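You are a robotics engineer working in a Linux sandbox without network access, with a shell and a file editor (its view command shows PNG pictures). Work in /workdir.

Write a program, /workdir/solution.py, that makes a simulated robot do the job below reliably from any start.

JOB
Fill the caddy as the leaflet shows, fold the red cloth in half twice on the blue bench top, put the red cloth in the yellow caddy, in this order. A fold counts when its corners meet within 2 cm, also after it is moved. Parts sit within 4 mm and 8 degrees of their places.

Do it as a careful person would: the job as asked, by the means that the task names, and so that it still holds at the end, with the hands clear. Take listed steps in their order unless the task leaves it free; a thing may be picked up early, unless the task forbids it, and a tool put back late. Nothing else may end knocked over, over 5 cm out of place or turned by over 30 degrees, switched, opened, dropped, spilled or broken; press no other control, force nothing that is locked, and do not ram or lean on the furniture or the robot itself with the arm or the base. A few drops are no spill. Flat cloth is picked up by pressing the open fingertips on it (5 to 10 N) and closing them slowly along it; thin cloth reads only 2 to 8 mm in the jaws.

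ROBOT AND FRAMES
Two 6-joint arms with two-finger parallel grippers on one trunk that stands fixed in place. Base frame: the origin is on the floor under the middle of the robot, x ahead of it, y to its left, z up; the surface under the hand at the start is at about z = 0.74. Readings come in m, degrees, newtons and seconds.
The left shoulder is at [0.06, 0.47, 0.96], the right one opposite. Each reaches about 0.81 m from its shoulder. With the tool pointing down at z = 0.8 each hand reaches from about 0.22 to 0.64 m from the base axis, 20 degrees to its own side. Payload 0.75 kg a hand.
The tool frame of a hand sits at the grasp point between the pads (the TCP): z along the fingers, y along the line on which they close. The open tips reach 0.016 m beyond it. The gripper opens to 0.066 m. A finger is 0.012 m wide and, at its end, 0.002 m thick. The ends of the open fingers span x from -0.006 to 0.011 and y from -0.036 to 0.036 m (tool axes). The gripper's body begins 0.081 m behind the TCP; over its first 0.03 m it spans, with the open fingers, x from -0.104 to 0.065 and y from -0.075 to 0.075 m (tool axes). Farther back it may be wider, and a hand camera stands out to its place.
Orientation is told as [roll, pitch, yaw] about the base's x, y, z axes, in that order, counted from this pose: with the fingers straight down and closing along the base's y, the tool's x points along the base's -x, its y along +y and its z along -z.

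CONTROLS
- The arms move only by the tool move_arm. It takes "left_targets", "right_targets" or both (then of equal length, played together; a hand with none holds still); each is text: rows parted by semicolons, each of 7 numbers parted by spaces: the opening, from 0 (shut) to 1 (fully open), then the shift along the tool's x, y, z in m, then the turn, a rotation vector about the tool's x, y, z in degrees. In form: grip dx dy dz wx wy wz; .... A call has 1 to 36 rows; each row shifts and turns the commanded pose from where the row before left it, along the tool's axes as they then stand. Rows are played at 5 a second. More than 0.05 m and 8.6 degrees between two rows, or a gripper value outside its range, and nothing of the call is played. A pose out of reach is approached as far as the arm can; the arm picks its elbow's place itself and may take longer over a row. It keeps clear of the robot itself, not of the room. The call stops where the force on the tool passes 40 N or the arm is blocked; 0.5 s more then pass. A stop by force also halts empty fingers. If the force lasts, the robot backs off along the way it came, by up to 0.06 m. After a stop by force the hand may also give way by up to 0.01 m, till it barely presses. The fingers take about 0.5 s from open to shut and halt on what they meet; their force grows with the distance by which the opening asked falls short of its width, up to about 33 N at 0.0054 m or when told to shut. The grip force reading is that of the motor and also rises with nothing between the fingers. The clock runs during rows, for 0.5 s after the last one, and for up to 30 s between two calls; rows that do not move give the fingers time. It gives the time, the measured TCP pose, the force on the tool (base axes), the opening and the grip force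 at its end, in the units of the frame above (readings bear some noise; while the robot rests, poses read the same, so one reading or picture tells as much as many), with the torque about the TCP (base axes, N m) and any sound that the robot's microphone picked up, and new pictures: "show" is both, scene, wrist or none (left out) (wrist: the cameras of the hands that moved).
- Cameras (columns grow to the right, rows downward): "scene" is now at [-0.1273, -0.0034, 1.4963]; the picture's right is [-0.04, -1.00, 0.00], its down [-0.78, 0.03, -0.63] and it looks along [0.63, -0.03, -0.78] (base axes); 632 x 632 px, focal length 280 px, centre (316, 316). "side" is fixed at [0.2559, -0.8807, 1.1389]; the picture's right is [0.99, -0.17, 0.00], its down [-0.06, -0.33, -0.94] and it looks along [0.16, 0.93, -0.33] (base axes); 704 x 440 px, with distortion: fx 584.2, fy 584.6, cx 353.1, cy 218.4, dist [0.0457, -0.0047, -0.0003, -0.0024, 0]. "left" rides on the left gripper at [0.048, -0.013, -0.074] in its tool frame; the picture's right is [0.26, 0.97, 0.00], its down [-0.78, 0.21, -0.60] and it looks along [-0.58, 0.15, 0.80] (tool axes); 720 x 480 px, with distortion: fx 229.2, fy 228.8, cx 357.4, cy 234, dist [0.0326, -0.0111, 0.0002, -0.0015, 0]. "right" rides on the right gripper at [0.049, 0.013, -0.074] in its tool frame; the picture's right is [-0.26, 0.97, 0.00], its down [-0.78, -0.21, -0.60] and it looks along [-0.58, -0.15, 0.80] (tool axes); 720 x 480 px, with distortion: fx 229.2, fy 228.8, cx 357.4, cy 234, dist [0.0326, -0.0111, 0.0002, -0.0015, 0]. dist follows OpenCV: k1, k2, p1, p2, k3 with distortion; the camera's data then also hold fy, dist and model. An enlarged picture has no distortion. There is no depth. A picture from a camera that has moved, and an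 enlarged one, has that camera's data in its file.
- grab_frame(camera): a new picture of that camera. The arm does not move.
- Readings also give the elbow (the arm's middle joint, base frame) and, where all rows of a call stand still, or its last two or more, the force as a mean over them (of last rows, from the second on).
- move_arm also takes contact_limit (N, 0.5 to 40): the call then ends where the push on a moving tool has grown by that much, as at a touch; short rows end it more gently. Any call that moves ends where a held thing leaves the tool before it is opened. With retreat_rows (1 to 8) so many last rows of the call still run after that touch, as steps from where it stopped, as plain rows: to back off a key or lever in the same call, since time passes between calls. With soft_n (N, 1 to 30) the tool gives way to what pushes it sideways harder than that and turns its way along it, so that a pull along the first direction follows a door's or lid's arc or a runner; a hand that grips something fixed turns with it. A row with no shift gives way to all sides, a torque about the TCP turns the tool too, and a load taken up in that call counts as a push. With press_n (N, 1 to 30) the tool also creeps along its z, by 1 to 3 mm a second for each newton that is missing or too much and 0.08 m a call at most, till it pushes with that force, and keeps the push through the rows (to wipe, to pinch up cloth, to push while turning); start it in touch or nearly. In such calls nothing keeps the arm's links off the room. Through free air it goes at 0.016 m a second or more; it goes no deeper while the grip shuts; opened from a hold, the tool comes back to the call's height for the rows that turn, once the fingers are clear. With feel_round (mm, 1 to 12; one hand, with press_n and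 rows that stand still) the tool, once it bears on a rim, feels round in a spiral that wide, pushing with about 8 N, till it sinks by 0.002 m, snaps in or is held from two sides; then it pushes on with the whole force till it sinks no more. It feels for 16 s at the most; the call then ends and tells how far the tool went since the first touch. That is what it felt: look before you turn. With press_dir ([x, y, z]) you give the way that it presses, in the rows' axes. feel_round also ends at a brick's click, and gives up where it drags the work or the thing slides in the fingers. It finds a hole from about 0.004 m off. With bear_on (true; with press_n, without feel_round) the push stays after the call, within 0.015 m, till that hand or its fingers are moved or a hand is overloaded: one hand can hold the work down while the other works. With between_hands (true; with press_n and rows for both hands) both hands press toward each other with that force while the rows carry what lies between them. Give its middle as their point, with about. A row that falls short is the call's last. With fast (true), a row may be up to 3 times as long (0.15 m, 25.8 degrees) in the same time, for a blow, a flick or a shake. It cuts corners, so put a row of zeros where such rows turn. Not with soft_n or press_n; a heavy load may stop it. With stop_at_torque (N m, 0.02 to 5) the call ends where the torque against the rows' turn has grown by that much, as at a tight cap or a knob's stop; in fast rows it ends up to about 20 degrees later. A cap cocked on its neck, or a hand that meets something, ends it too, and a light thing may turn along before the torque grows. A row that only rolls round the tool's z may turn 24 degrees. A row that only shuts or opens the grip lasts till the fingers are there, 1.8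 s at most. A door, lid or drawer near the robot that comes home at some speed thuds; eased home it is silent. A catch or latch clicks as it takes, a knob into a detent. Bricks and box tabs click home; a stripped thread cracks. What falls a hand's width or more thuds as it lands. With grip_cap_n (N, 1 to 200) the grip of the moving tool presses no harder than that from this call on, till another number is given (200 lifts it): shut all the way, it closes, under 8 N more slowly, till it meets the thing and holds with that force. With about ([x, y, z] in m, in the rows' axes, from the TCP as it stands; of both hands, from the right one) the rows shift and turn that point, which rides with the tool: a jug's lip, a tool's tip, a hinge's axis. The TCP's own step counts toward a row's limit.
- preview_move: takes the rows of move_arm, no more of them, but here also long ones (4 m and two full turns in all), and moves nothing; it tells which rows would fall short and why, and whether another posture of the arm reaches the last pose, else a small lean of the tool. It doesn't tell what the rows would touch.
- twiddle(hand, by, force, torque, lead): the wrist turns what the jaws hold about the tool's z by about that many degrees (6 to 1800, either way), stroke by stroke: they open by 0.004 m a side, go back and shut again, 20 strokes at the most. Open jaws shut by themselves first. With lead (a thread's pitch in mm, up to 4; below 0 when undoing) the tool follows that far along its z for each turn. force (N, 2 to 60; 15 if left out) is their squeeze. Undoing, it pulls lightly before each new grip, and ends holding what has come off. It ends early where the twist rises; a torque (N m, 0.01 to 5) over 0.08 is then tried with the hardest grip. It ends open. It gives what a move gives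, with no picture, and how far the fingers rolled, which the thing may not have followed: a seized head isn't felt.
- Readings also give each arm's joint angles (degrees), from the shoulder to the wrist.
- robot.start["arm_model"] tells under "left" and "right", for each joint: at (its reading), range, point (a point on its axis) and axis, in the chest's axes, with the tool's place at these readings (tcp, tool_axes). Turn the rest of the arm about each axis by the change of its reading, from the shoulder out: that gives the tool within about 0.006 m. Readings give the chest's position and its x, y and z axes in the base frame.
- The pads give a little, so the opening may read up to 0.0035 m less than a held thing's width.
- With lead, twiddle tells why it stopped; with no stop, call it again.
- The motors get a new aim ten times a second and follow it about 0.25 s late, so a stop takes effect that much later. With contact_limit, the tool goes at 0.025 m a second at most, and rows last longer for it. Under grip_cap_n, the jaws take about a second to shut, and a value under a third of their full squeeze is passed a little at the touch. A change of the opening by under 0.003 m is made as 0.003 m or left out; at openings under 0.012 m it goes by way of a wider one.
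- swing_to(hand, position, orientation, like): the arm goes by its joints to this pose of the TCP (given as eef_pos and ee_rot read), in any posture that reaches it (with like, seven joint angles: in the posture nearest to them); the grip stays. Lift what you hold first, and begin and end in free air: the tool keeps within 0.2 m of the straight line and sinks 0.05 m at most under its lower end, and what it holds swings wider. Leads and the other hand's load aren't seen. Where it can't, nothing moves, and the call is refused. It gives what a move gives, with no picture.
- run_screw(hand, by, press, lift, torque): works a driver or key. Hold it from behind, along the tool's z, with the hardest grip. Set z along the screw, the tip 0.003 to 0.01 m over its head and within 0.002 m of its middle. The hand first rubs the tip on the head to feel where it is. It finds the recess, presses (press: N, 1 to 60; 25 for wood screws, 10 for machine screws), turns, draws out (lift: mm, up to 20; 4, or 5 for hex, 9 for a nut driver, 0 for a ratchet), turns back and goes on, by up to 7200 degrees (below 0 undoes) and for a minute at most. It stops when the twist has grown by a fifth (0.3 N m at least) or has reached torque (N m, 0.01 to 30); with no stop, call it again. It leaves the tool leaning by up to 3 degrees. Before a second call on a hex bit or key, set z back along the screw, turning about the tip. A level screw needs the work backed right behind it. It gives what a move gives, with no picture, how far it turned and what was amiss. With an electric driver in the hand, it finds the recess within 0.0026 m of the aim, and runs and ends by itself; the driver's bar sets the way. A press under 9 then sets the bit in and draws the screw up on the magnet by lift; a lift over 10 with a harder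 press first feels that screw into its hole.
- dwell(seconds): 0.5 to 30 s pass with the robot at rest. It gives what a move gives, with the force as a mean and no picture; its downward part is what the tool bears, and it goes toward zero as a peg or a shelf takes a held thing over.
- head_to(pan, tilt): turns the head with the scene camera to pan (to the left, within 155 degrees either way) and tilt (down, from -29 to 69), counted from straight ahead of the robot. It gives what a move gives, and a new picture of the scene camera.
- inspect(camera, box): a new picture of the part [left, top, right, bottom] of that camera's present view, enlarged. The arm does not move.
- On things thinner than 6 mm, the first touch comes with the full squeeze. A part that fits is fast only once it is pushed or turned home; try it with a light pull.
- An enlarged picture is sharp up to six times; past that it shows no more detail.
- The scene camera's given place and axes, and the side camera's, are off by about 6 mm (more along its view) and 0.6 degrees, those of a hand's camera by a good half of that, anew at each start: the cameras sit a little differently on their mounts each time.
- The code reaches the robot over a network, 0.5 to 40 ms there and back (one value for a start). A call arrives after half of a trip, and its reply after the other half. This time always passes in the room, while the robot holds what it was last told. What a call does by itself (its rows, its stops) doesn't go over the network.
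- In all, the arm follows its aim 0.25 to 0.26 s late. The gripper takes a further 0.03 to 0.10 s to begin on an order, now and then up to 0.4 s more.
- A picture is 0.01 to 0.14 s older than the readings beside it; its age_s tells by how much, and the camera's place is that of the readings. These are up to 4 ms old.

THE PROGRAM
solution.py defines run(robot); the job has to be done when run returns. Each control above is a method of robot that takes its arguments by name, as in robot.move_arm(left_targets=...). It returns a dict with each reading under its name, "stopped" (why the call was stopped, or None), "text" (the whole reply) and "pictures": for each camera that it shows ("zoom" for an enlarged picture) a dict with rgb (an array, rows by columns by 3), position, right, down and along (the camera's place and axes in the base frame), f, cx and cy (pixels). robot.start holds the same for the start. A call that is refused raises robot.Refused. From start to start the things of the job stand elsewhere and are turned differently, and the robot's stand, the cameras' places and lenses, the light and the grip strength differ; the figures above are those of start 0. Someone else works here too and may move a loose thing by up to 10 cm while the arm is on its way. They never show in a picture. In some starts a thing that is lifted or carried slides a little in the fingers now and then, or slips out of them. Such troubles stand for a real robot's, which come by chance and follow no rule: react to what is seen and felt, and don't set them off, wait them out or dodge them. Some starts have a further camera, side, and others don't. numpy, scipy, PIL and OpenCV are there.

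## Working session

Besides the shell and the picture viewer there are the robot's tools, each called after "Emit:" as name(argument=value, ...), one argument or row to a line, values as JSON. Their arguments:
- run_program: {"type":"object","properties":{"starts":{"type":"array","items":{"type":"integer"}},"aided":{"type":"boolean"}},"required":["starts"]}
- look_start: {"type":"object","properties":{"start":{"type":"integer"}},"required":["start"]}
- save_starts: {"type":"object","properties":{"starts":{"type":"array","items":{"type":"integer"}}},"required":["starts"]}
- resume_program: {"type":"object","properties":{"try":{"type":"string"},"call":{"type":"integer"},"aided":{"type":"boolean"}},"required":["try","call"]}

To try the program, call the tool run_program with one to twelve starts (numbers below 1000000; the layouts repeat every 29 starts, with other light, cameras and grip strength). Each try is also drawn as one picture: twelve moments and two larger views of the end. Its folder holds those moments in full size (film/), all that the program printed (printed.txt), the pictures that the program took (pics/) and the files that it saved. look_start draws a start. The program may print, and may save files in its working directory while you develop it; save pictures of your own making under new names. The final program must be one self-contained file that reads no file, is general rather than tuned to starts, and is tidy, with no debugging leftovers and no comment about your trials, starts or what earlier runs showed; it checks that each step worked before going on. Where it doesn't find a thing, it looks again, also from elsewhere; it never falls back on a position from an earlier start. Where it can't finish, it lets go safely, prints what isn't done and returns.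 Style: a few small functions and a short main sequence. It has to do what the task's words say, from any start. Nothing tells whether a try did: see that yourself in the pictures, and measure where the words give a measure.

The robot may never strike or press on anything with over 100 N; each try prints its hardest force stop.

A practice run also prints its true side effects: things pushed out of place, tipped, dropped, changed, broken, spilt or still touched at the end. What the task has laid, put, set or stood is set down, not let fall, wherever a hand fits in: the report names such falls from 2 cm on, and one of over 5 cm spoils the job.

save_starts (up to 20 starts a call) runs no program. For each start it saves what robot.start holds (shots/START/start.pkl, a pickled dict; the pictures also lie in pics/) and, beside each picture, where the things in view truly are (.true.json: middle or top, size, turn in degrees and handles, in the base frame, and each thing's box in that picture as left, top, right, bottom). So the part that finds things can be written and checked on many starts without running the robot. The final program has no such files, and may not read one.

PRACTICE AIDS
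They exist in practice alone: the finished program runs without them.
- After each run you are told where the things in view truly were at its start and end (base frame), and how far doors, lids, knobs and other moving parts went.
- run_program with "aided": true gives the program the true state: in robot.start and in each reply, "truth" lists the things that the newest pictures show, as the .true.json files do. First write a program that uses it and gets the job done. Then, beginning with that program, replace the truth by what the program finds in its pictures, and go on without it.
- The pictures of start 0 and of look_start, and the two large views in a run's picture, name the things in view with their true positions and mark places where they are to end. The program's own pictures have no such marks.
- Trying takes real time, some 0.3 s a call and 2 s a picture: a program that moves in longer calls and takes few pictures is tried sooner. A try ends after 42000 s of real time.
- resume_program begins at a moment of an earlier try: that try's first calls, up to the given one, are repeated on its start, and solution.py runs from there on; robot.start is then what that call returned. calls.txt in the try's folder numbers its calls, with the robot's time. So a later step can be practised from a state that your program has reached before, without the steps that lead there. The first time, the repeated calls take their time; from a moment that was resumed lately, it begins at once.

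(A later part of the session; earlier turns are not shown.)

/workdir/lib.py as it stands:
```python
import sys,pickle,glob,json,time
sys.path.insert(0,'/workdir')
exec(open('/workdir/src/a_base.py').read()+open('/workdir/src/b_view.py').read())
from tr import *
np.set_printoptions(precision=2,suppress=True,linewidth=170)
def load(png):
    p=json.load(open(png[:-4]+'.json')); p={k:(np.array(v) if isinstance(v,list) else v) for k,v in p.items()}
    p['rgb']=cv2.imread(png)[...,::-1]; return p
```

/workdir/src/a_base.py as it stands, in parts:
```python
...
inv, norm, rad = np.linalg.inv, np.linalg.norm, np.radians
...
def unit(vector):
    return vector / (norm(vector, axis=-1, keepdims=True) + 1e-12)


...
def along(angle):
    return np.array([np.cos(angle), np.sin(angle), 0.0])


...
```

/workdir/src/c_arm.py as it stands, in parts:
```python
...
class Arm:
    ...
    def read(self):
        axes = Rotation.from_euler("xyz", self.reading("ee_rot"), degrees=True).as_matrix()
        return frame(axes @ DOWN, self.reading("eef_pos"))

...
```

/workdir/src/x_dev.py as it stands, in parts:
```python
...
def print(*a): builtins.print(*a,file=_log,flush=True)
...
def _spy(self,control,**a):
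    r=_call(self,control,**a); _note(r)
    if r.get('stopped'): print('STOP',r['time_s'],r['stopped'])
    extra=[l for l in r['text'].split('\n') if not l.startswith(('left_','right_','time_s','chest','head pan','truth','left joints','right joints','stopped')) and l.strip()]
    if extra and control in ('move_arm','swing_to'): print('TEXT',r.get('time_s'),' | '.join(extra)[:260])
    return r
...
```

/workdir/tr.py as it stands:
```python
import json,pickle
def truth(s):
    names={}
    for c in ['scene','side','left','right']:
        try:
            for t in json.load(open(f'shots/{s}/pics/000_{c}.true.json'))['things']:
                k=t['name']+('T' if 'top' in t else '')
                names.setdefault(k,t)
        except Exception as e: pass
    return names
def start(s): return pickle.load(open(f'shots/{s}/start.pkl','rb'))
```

View /workdir/v/a.png

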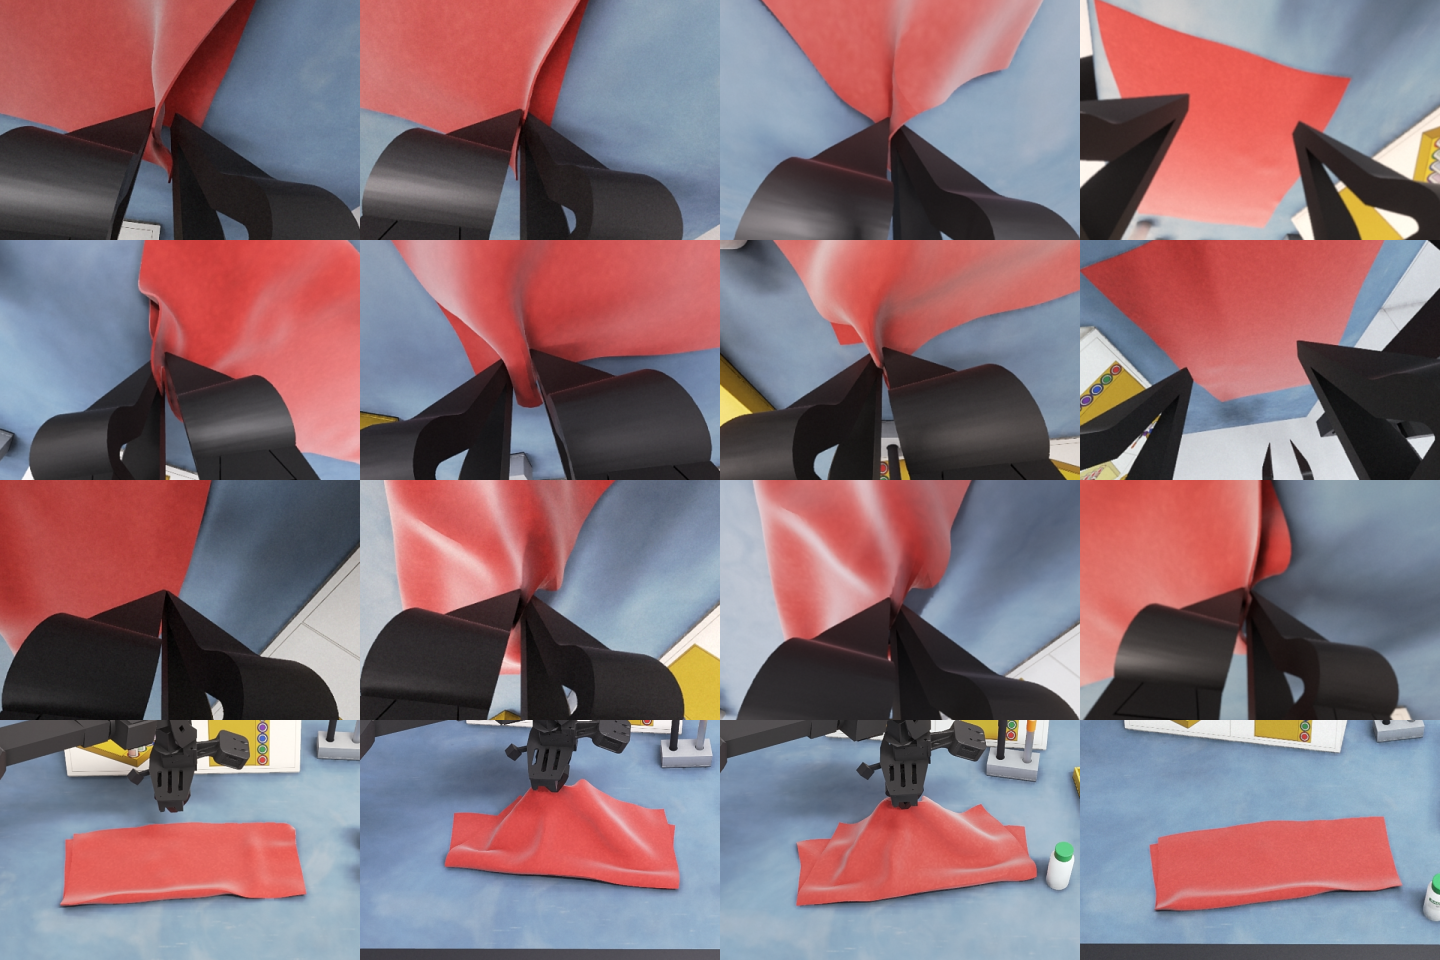

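```bash
cd /workdir && sed -i "s/'right joints','stopped'))/'right joints','stopped','stops so'))/" src/x_dev.py && cat > /tmp/t6.py <<'E'
exec(open('/workdir/lib.py').read())
SL=np.array([.06,.47,.96]);SR=np.array([.06,-.47,.96])
def rect(c,a,w,h): 
    return np.array([c[:2]+along(a)[:2]*i*w+along(a+np.pi/2)[:2]*j*h for i,j in ((1,1),(-1,1),(-1,-1),(1,-1))])
def sep(A,B):
    best=-1
    for P,Q in ((A,B),(B,A)):
        for i in range(4):
            n=unit(P[i]-P[(i+1)%4]); best=max(best,(Q@n).min()-(P@n).max())
    return best
def stretch(S,p,d,t): return norm(np.r_[p[:2]-d*.216*np.sin(t),.74+.216*np.cos(t)]-S)
def plat(p,d,t,out):
    # body points (back, outward, side)
    m=1
    for back,o in ((.097,out),(.13,out+.02),(.17,out+.02),(.097,.04)):
        for side in ((-.075,.075) if o==.04 else (-.025,.025)):
            q=p[:2]-d*(back*np.sin(t)+o*np.cos(t))+np.array([-d[1],d[0]])*side; z=.74+back*np.cos(t)-o*np.sin(t)
            m=min(m,np.hypot(max(q[0]-.15,0),max(z-.83,0))-.03)
    return m
for s in range(29):
    T=truth(s); k=T['yellow caddy']; cad=rect(np.array(k['centre']),rad(k['yaw']),.13,.124)
    st=(np.array(T['thermometer case']['centre'])+T['black labelling marker']['centre'])/2 if 'thermometer case' in T and 'black labelling marker' in T else np.array([.58,T['blue bench topT']['top'][1]-.08,0])
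    stand=rect(st,0,.025,.046); edge=T['blue bench topT']['top'][0]-.35; res={}
    for rho in range(-45,91,15):
        r=rad(rho); w=np.array([np.cos(r),-np.sin(r)]); l=np.array([np.sin(r),np.cos(r)]); best=(-9,)
        for mx in np.arange(.3,.5,.01):
            for my in np.arange(-.06,.3,.01):
                M=np.array([mx,my]); P=rect(M,-r,.078,.19)
                m0=min(sep(P,cad),sep(P,stand),P[:,0].min()-edge+.03,edge+.41-P[:,0].max())
                if m0<max(-.03,best[0]): continue
                f,o=M+w*.06,M-w*.075
                for who,(Sf,So) in (('Rf',(SR,SL)),('Ro',(SL,SR))):
                    for tf,to in ((0,25),(10,15),(20,5),(30,0),(40,-5),(-10,35),(-15,45),(30,20),(40,15)):
                        m=min(m0,.595-stretch(Sf,f,-w,rad(tf)),.595-stretch(So,o,w,rad(to)),plat(o,w,rad(to),.065))
                        if m>best[0]: best=(m,who,mx,my,tf,to)
        res[rho]=best
    print('%2d'%s,' '.join('%4d'%max(-99,round(b[0]*1e3)) for b in res.values()),' | ',[(r,b[1],round(b[2],2).item(),round(b[3],2).item(),b[4:]) for r,b in res.items() if r in (15,75) and len(b)>1])
E
time python3 /tmp/t6.py
```

```text
 0   28   16    7  -10  -16  -13   -7   13   16   27  |  [(15, 'Ro', 0.31, 0.09, (30, 0)), (75, 'Rf', 0.4, 0.12, (30, 0))]
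 1   26   25   22   11    0    5   11   13   16   27  |  [(15, 'Ro', 0.33, 0.07, (20, 5)), (75, 'Rf', 0.4, 0.13, (40, -5))]
 2   30   21   25   17    4   14   22   16   16   30  |  [(15, 'Ro', 0.4, 0.05, (0, 25)), (75, 'Rf', 0.4, 0.05, (10, 15))]
 3   22   39   25   12    4   17   19   15   12   18  |  [(15, 'Ro', 0.4, 0.05, (0, 25)), (75, 'Rf', 0.4, 0.15, (40, -5))]
 4   -8  -30  -60  -99  -99  -99  -68  -24   -3   14  |  [(15, 'Ro', 0.3, 0.25, (40, -5)), (75, 'Rf', 0.39, 0.18, (40, -5))]
 5   22    9   16    8    9   16   14   16   16   30  |  [(15, 'Rf', 0.33, -0.06, (30, 0)), (75, 'Rf', 0.4, 0.08, (20, 5))]
 6   30   48   37   24   21   31   29   16   16   30  |  [(15, 'Rf', 0.39, -0.06, (10, 15)), (75, 'Rf', 0.45, -0.05, (0, 25))]
 7   30   47   35   24    7   16   22   16   16   30  |  [(15, 'Ro', 0.44, 0.03, (-15, 45)), (75, 'Rf', 0.4, -0.05, (0, 25))]
 8    8   27   12   12    4    7    5   -4   -4    4  |  [(15, 'Ro', 0.4, 0.05, (0, 25)), (75, 'Rf', 0.44, 0.02, (0, 25))]
 9   30   47   35   24    9   22   30   16   16   30  |  [(15, 'Rf', 0.32, -0.06, (40, -5)), (75, 'Rf', 0.4, -0.05, (0, 25))]
10   28   15    7  -10  -16  -13   -7   13   16   27  |  [(15, 'Ro', 0.31, 0.09, (30, 0)), (75, 'Rf', 0.4, 0.12, (30, 0))]
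11   28   37   33   19    4   11   18   16   16   30  |  [(15, 'Ro', 0.4, 0.05, (0, 25)), (75, 'Rf', 0.4, 0.12, (30, 0))]
12   30   47   35   24   21   37   30   16   16   30  |  [(15, 'Rf', 0.39, -0.06, (10, 15)), (75, 'Rf', 0.4, -0.06, (0, 25))]
13   15    9  -14   -7  -15  -28  -28  -14   -4    5  |  [(15, 'Ro', 0.34, 0.08, (20, 5)), (75, 'Rf', 0.43, 0.14, (40, -5))]
14   30   37   28   24    4    1   15   16   16   30  |  [(15, 'Ro', 0.43, 0.04, (-10, 35)), (75, 'Rf', 0.4, 0.03, (0, 25))]
15   30   36   28   24   20   38   30   16   16   30  |  [(15, 'Rf', 0.36, -0.06, (20, 5)), (75, 'Rf', 0.4, 0.03, (0, 25))]
16   30   35   28   24   20   37   30   16   16   30  |  [(15, 'Rf', 0.36, -0.06, (20, 5)), (75, 'Rf', 0.4, 0.0, (0, 25))]
17   22   16    7  -10  -16  -13   -7    7   16   20  |  [(15, 'Ro', 0.31, 0.09, (30, 0)), (75, 'Rf', 0.4, 0.14, (40, -5))]
18   22   27   19   12    4   20   10    6   11   16  |  [(15, 'Rf', 0.34, -0.01, (20, 5)), (75, 'Rf', 0.4, 0.15, (40, -5))]
19   30   37   28   24    7   16   24   16   16   30  |  [(15, 'Ro', 0.44, 0.03, (-15, 45)), (75, 'Rf', 0.4, 0.02, (0, 25))]
20   30   30   25   15   13   17   22   16   16   30  |  [(15, 'Rf', 0.34, -0.05, (30, 0)), (75, 'Rf', 0.4, 0.05, (10, 15))]
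21   30   47   35   24   18   32   30   16   16   30  |  [(15, 'Rf', 0.44, -0.05, (-10, 35)), (75, 'Rf', 0.4, -0.06, (0, 25))]
22   30   47   35   24   19   27   30   16   16   30  |  [(15, 'Rf', 0.34, -0.06, (30, 0)), (75, 'Rf', 0.4, -0.06, (0, 25))]
23   30   37   28   24   12   24   30   16   16   30  |  [(15, 'Rf', 0.35, -0.03, (20, 5)), (75, 'Rf', 0.4, 0.04, (0, 25))]
24   22   15    7   -7    0    1    1    6   16   20  |  [(15, 'Ro', 0.33, 0.07, (20, 5)), (75, 'Rf', 0.4, 0.14, (40, -5))]
25   30   15    7  -10  -16  -13   -7   13   16   30  |  [(15, 'Ro', 0.31, 0.09, (30, 0)), (75, 'Rf', 0.4, 0.11, (30, 0))]
26   30   23   14    1  -10   -7    0   16   16   30  |  [(15, 'Ro', 0.32, 0.08, (20, 5)), (75, 'Rf', 0.4, 0.1, (20, 5))]
27   22   23   17    0    3    7   10    9   16   20  |  [(15, 'Rf', 0.32, -0.04, (40, -5)), (75, 'Rf', 0.4, 0.14, (40, -5))]
28   30   47   31   24   20   37   30   16   16   30  |  [(15, 'Rf', 0.36, -0.06, (20, 5)), (75, 'Rf', 0.4, -0.04, (0, 25))]
real	2m41.483s
user	2m40.567s
sys	0m0.068s
```

```bash
cd /workdir; cat mk.sh; cat src/a_base.py src/b_view.py
```

```text
#!/bin/bash
cd /workdir; cat src/a_base.py src/b_view.py src/c_arm.py $(for f in "$@"; do echo src/$f.py; done) > solution.py; python3 -m py_compile solution.py; date
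"""Fill the sampling caddy, fold the cloth twice and lay it in the caddy.

Poses are 4 x 4 matrices in the base frame; lengths are in metres.
"""
import itertools

import cv2
import numpy as np
from scipy.spatial.transform import Rotation

inv, norm, rad = np.linalg.inv, np.linalg.norm, np.radians
UP = np.array([0.0, 0.0, 1.0])
DOWN = np.diag([-1.0, 1.0, -1.0])   # the tool's axes with the fingers straight down
BENCH = 0.74
RIM = 0.034                         # height of the caddy's block of holes
FLOOR = 0.005                       # height of the caddy's floor
HOLES = {                           # x, y and radius in the caddy's frame, as the leaflet shows
    "red": (0.1, -0.099, 0.0185), "green": (0.1, -0.052, 0.0185),
    "blue": (0.1, -0.005, 0.0185), "purple": (0.1, 0.042, 0.0185),
    "spirit": (0.1, 0.079, 0.0134), "thermometer": (0.0825, 0.109, 0.0077),
    "marker": (0.1175, 0.109, 0.0077)}


class Trouble(Exception):
    """A step did not work."""


# ---------------------------------------------------------------- geometry

def turn(vector):
    return Rotation.from_rotvec(vector).as_matrix()


def frame(axes=np.eye(3), origin=(0, 0, 0)):
    pose = np.eye(4)
    pose[:3, :3], pose[:3, 3] = axes, origin
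    return pose


def nudge(step):
    """The pose of a shift and a rotation vector."""
    return frame(turn(step[3:6]), step[:3])


def twist(pose):
    return np.r_[pose[:3, 3], Rotation.from_matrix(pose[:3, :3]).as_rotvec()]


def apply(pose, points):
    return np.asarray(points) @ pose[:3, :3].T + pose[:3, 3]


def shifted(pose, by):
    return frame(pose[:3, :3], pose[:3, 3] + by)


def gap(start, goal):
    """Shift and rotation vector from one pose to another, in base axes."""
    return np.r_[(goal - start)[:3, 3], twist(goal @ inv(start))[3:]]


def blend(start, goal, share):
    step = gap(start, goal) * share
    return frame(turn(step[3:]) @ start[:3, :3], start[:3, 3] + step[:3])


def unit(vector):
    return vector / (norm(vector, axis=-1, keepdims=True) + 1e-12)


def heading(vector):
    return np.arctan2(vector[1], vector[0])


def along(angle):
    return np.array([np.cos(angle), np.sin(angle), 0.0])


def tool_pose(point, yaw, tilt=0.0):
    """The fingers lean from straight down toward `yaw` and close level, across it."""
    return frame(turn(UP * yaw) @ turn([0, -tilt, 0]) @ DOWN, point)


def slopes(function, at):
    """The value of a function and its Jacobian."""
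    value = function(at)
    return value, np.stack([(function(at + 1e-5 * e) - value) / 1e-5 for e in np.eye(len(at))], 1)


# ---------------------------------------------------------------- pictures

class View:
    """A picture with its camera's pose and lens."""

    def __init__(self, picture):
        axes = np.c_[picture["right"], picture["down"], picture["along"]]
        self.rgb = cv2.GaussianBlur(picture["rgb"].astype(np.float32), (0, 0), 0.8)
        self.told = frame(Rotation.from_matrix(axes).as_matrix(), picture["position"])
        self.pose = self.told
        self.focal = np.array([picture["f"], picture.get("fy", picture["f"])])
        self.centre = np.array([picture["cx"], picture["cy"]]) - 0.5
        self.dist = np.array(picture.get("dist", np.zeros(5)), float)

    def pixel(self, points, pose=None):
        """Where points of the base frame show; those behind the camera fall outside."""
        local = apply(inv(self.pose if pose is None else pose), points)
        x, y = (np.clip(local[..., i] / np.maximum(local[..., 2], 1e-4), -2.2, 2.2) for i in (0, 1))
        k1, k2, p1, p2, k3 = self.dist
        r = np.minimum(x * x + y * y, 4)
        return self.centre + self.focal * np.stack(
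            [x * k + 2 * p1 * x * y + p2 * (r + 2 * x * x), y * k + p1 * (r + 2 * y * y) + 2 * p2 * x * y], -1)

    def on_plane(self, pixels, height):
        """The points at a given height that show at pixels of an undistorted picture."""
        flat = (pixels - self.centre) / self.focal
        rays = np.insert(flat, 2, 1, axis=-1) @ self.pose[:3, :3].T
        return self.pose[:3, 3] + rays * (height - self.pose[2, 3]) / rays[..., 2:]

    def outline(self, mask, height):
        """The outline of the mask's largest patch, taken to lie at a given height."""
        mask = cv2.morphologyEx(mask.astype(np.uint8), cv2.MORPH_CLOSE, np.ones((3, 3)))
        patches = cv2.findContours(mask, cv2.RETR_EXTERNAL, cv2.CHAIN_APPROX_NONE)[0]
        if not patches:
            raise Trouble("nothing of that colour is in view")
        return self.on_plane(max(patches, key=cv2.contourArea)[:, 0], height)

    def box(self, points):
        """The part of the picture that holds the points."""
        pixels, size = self.pixel(points), np.array(self.rgb.shape[1::-1])
        low, high = np.clip(pixels.min(0), 0, size), np.clip(pixels.max(0), 0, size)
        half = size / 2 * np.clip(((high - low) / size).max(), 1 / 6, 1)
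        middle = np.clip((low + high) / 2, half, size - half)
        return [int(round(v)) for v in np.r_[middle - half, middle + half]]


def sample(image, pixels):
    pixels = pixels.astype(np.float32)
    return cv2.remap(image, pixels[..., 0], pixels[..., 1], cv2.INTER_LINEAR, borderValue=(np.nan,) * 4)


def yellowness(rgb):
    """About 1 on the caddy's top faces, less on its sides, below 0 on the bench."""
    yellow = np.minimum(rgb[..., 0], rgb[..., 1]) - rgb[..., 2]
    return yellow / max(np.percentile(yellow, 98), 40)


def middles(ends):
    """Middle and outward normal of short edges given by the pixels of their two ends."""
    return ends.mean(0), unit((ends[1] - ends[0])[..., ::-1] * [-1, 1])


def fit_edges(project, strength, spread, reaches):
    """Fit a model's edges to a picture.

    project(x) gives the edges' ends in pixels, strength(pixels) the step across them along
    rows of pixels; spread is the prior's deviation of x. Gives x, its information matrix and
    which edges were met.
    """
    x, prior = np.zeros(len(spread)), np.diag(1 / np.square(spread))
    for reach in reaches:
        middle, normal = middles(project(x))
        steps = np.arange(-reach - 2, reach + 2.1, 0.5)
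        step = np.nan_to_num(strength(middle[:, None] + steps[:, None] * normal[:, None]))
        steps, rows = steps[2:-2], np.arange(len(middle))
        best = np.argmax((step * np.exp(-0.5 * (steps / reach) ** 2))[:, 1:-1], 1) + 1
        before, peak, after = (step[rows, best + i] for i in (-1, 0, 1))
        seen = (peak > 1) & (peak >= before) & (peak >= after)
        fine = 0.25 * np.clip((before - after) / np.minimum(before - 2 * peak + after, -1e-6), -2, 2)
        found = middle + (steps[best] + fine)[:, None] * normal
        for scale in reach / np.array([3, 3, 5, 5]):
            miss, slope = slopes(lambda y: ((project(y).mean(0) - found) * normal).sum(1), x)
            weight = seen / (2 * scale * (1 + (miss / scale) ** 2)) ** 2
            information = slope.T @ (slope * weight[:, None])
            x = x - np.linalg.solve(information + prior, slope.T @ (weight * miss) + prior @ x)
    return x, information, seen & (np.abs(miss) < reaches[-1] / 3)


# ---------------------------------------------------------------- the caddy

def caddy_edges():
    """Short edges round the caddy's top faces, which lie to their left."""
    block = [(0.07, -0.124), (0.13, -0.124), (0.13, 0.124), (0.07, 0.124), (0.07, -0.124)]
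    wall = [(0.06, 0.124), (-0.13, 0.124), (-0.13, -0.124), (0.06, -0.124)]
    points, ways = [], []
    for corners, height in ((block, RIM), (wall, 0.0255)):
        for a, b in itertools.pairwise(np.c_[corners, [height] * len(corners)]):
            count = int(norm(b - a) / 0.007)
            points += [a + (b - a) * (i + 0.5) / count for i in range(count)]
            ways += [unit(b - a)] * count
    for (x, y, radius), angle in itertools.product(HOLES.values(), rad(np.arange(0, 360, 15))):
        points.append([x, y, RIM] + along(angle) * (0.0227 if radius > 0.015 else radius))
        ways.append(along(angle - np.pi / 2))
    return np.array(points) + 0.0005 * np.array([-1, 1])[:, None, None] * ways


CADDY_EDGES = caddy_edges()


def best_overlap(view, poses):
    """Of many poses of the caddy, the one whose edges lie best on the picture's."""
    score = np.clip(2 * yellowness(view.rgb) - 0.4, -0.4, 0.6) * (view.rgb.max(2) > 60)
    score = cv2.GaussianBlur(score.astype(np.float32), (0, 0), 2)
    points = np.einsum("kij,snj->skni", poses[:, :3, :3], CADDY_EDGES[:, ::2]) + poses[:, None, :3, 3]
    middle, normal = middles(view.pixel(points))
    return poses[np.argmax(np.nansum(sample(score, middle - 3 * normal) - sample(score, middle + 3 * normal), 1))]


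def fit_caddy(view, caddy, spread=(0.01, 0.04), reaches=(14, 8, 5, 3, 3)):
    """The camera pose from which the caddy looks as it does, its information, and the edges met."""
    yellow, edges = yellowness(view.rgb), apply(caddy, CADDY_EDGES)

    def strength(pixels):
        rows = sample(yellow, pixels)
        return (rows[:, :-4] - rows[:, 4:]) / 0.12 * (rows[:, 2:-2] > 0.3)

    x, information, met = fit_edges(lambda x: view.pixel(edges, view.pose @ nudge(x)),
                                    strength, np.repeat(spread, 3), reaches)
    return view.pose @ nudge(x), information, met


def find_caddy(view):
    """Search a scene picture for the caddy: its pose, and how many of its edges were met."""
    red, green, blue = view.rgb.transpose(2, 0, 1)
    outline = view.outline((green - blue > 0.42 * red) & (red > 0.9 * green) & (red > 40), BENCH + 0.02)
    (x, y), _, angle = cv2.minAreaRect(outline[:, :2].astype(np.float32))
    shifts, fits = np.arange(-0.021, 0.022, 0.003), []
    for quarter in (0, 90, 180, 270):
        caddy = best_overlap(view, np.array([
            frame(turn(UP * rad(angle + quarter + off)), (x + dx, y + dy, BENCH))
            for off in (-3, -1.5, 0, 1.5, 3) for dx in shifts for dy in shifts]))
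        pose, _, met = fit_caddy(view, caddy, (0.02, 0.03))
        fits.append((view.pose @ inv(pose) @ caddy, met.sum()))
    return max(fits, key=lambda fit: fit[1])


def levelled(pose):
    """The same pose, flat on the bench."""
    return frame(turn(UP * heading(pose[:, 0])), (pose[0, 3], pose[1, 3], BENCH))


# ---------------------------------------------------------------- the cloth

def redness(rgb):
    """About 0.6 on the cloth; below 0.2 on the bench, the caddy and wood."""
    red, green, blue = np.moveaxis(rgb, -1, 0)
    return (red - green - np.abs(green - blue)) / (red + 20)


def cloth_outline(view, height=BENCH + 0.002):
    return view.outline(redness(view.rgb) > 0.2, height)


def corners_of(outline):
    """An outline's four corners: near left, near right, far right, far left."""
    angle = rad((cv2.minAreaRect(outline[:, :2].astype(np.float32))[2] + 45) % 90 - 45)
    return np.array([outline[np.argmax(outline @ along(angle + way))] for way in rad([135, 225, 315, 45])])


def fit_outline(view, outline, spread=(0.008, 0.015), reaches=(24, 12, 6, 4)):
    """The camera pose from which the cloth's outline looks as it does, its information, and the edges met."""
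    red, edges = redness(view.rgb), np.stack([outline[:-12:8], outline[12::8]])

    def strength(pixels):
        rows = sample(red, pixels)
        return (rows[:, :-4] - rows[:, 4:]) / 0.1 * (sample(view.rgb.max(2), pixels)[:, 4:] > 70)

    x, information, met = fit_edges(lambda x: view.pixel(edges, view.pose @ nudge(x)),
                                    strength, np.repeat(spread, 3), reaches)
    return view.pose @ nudge(x), information, met
```

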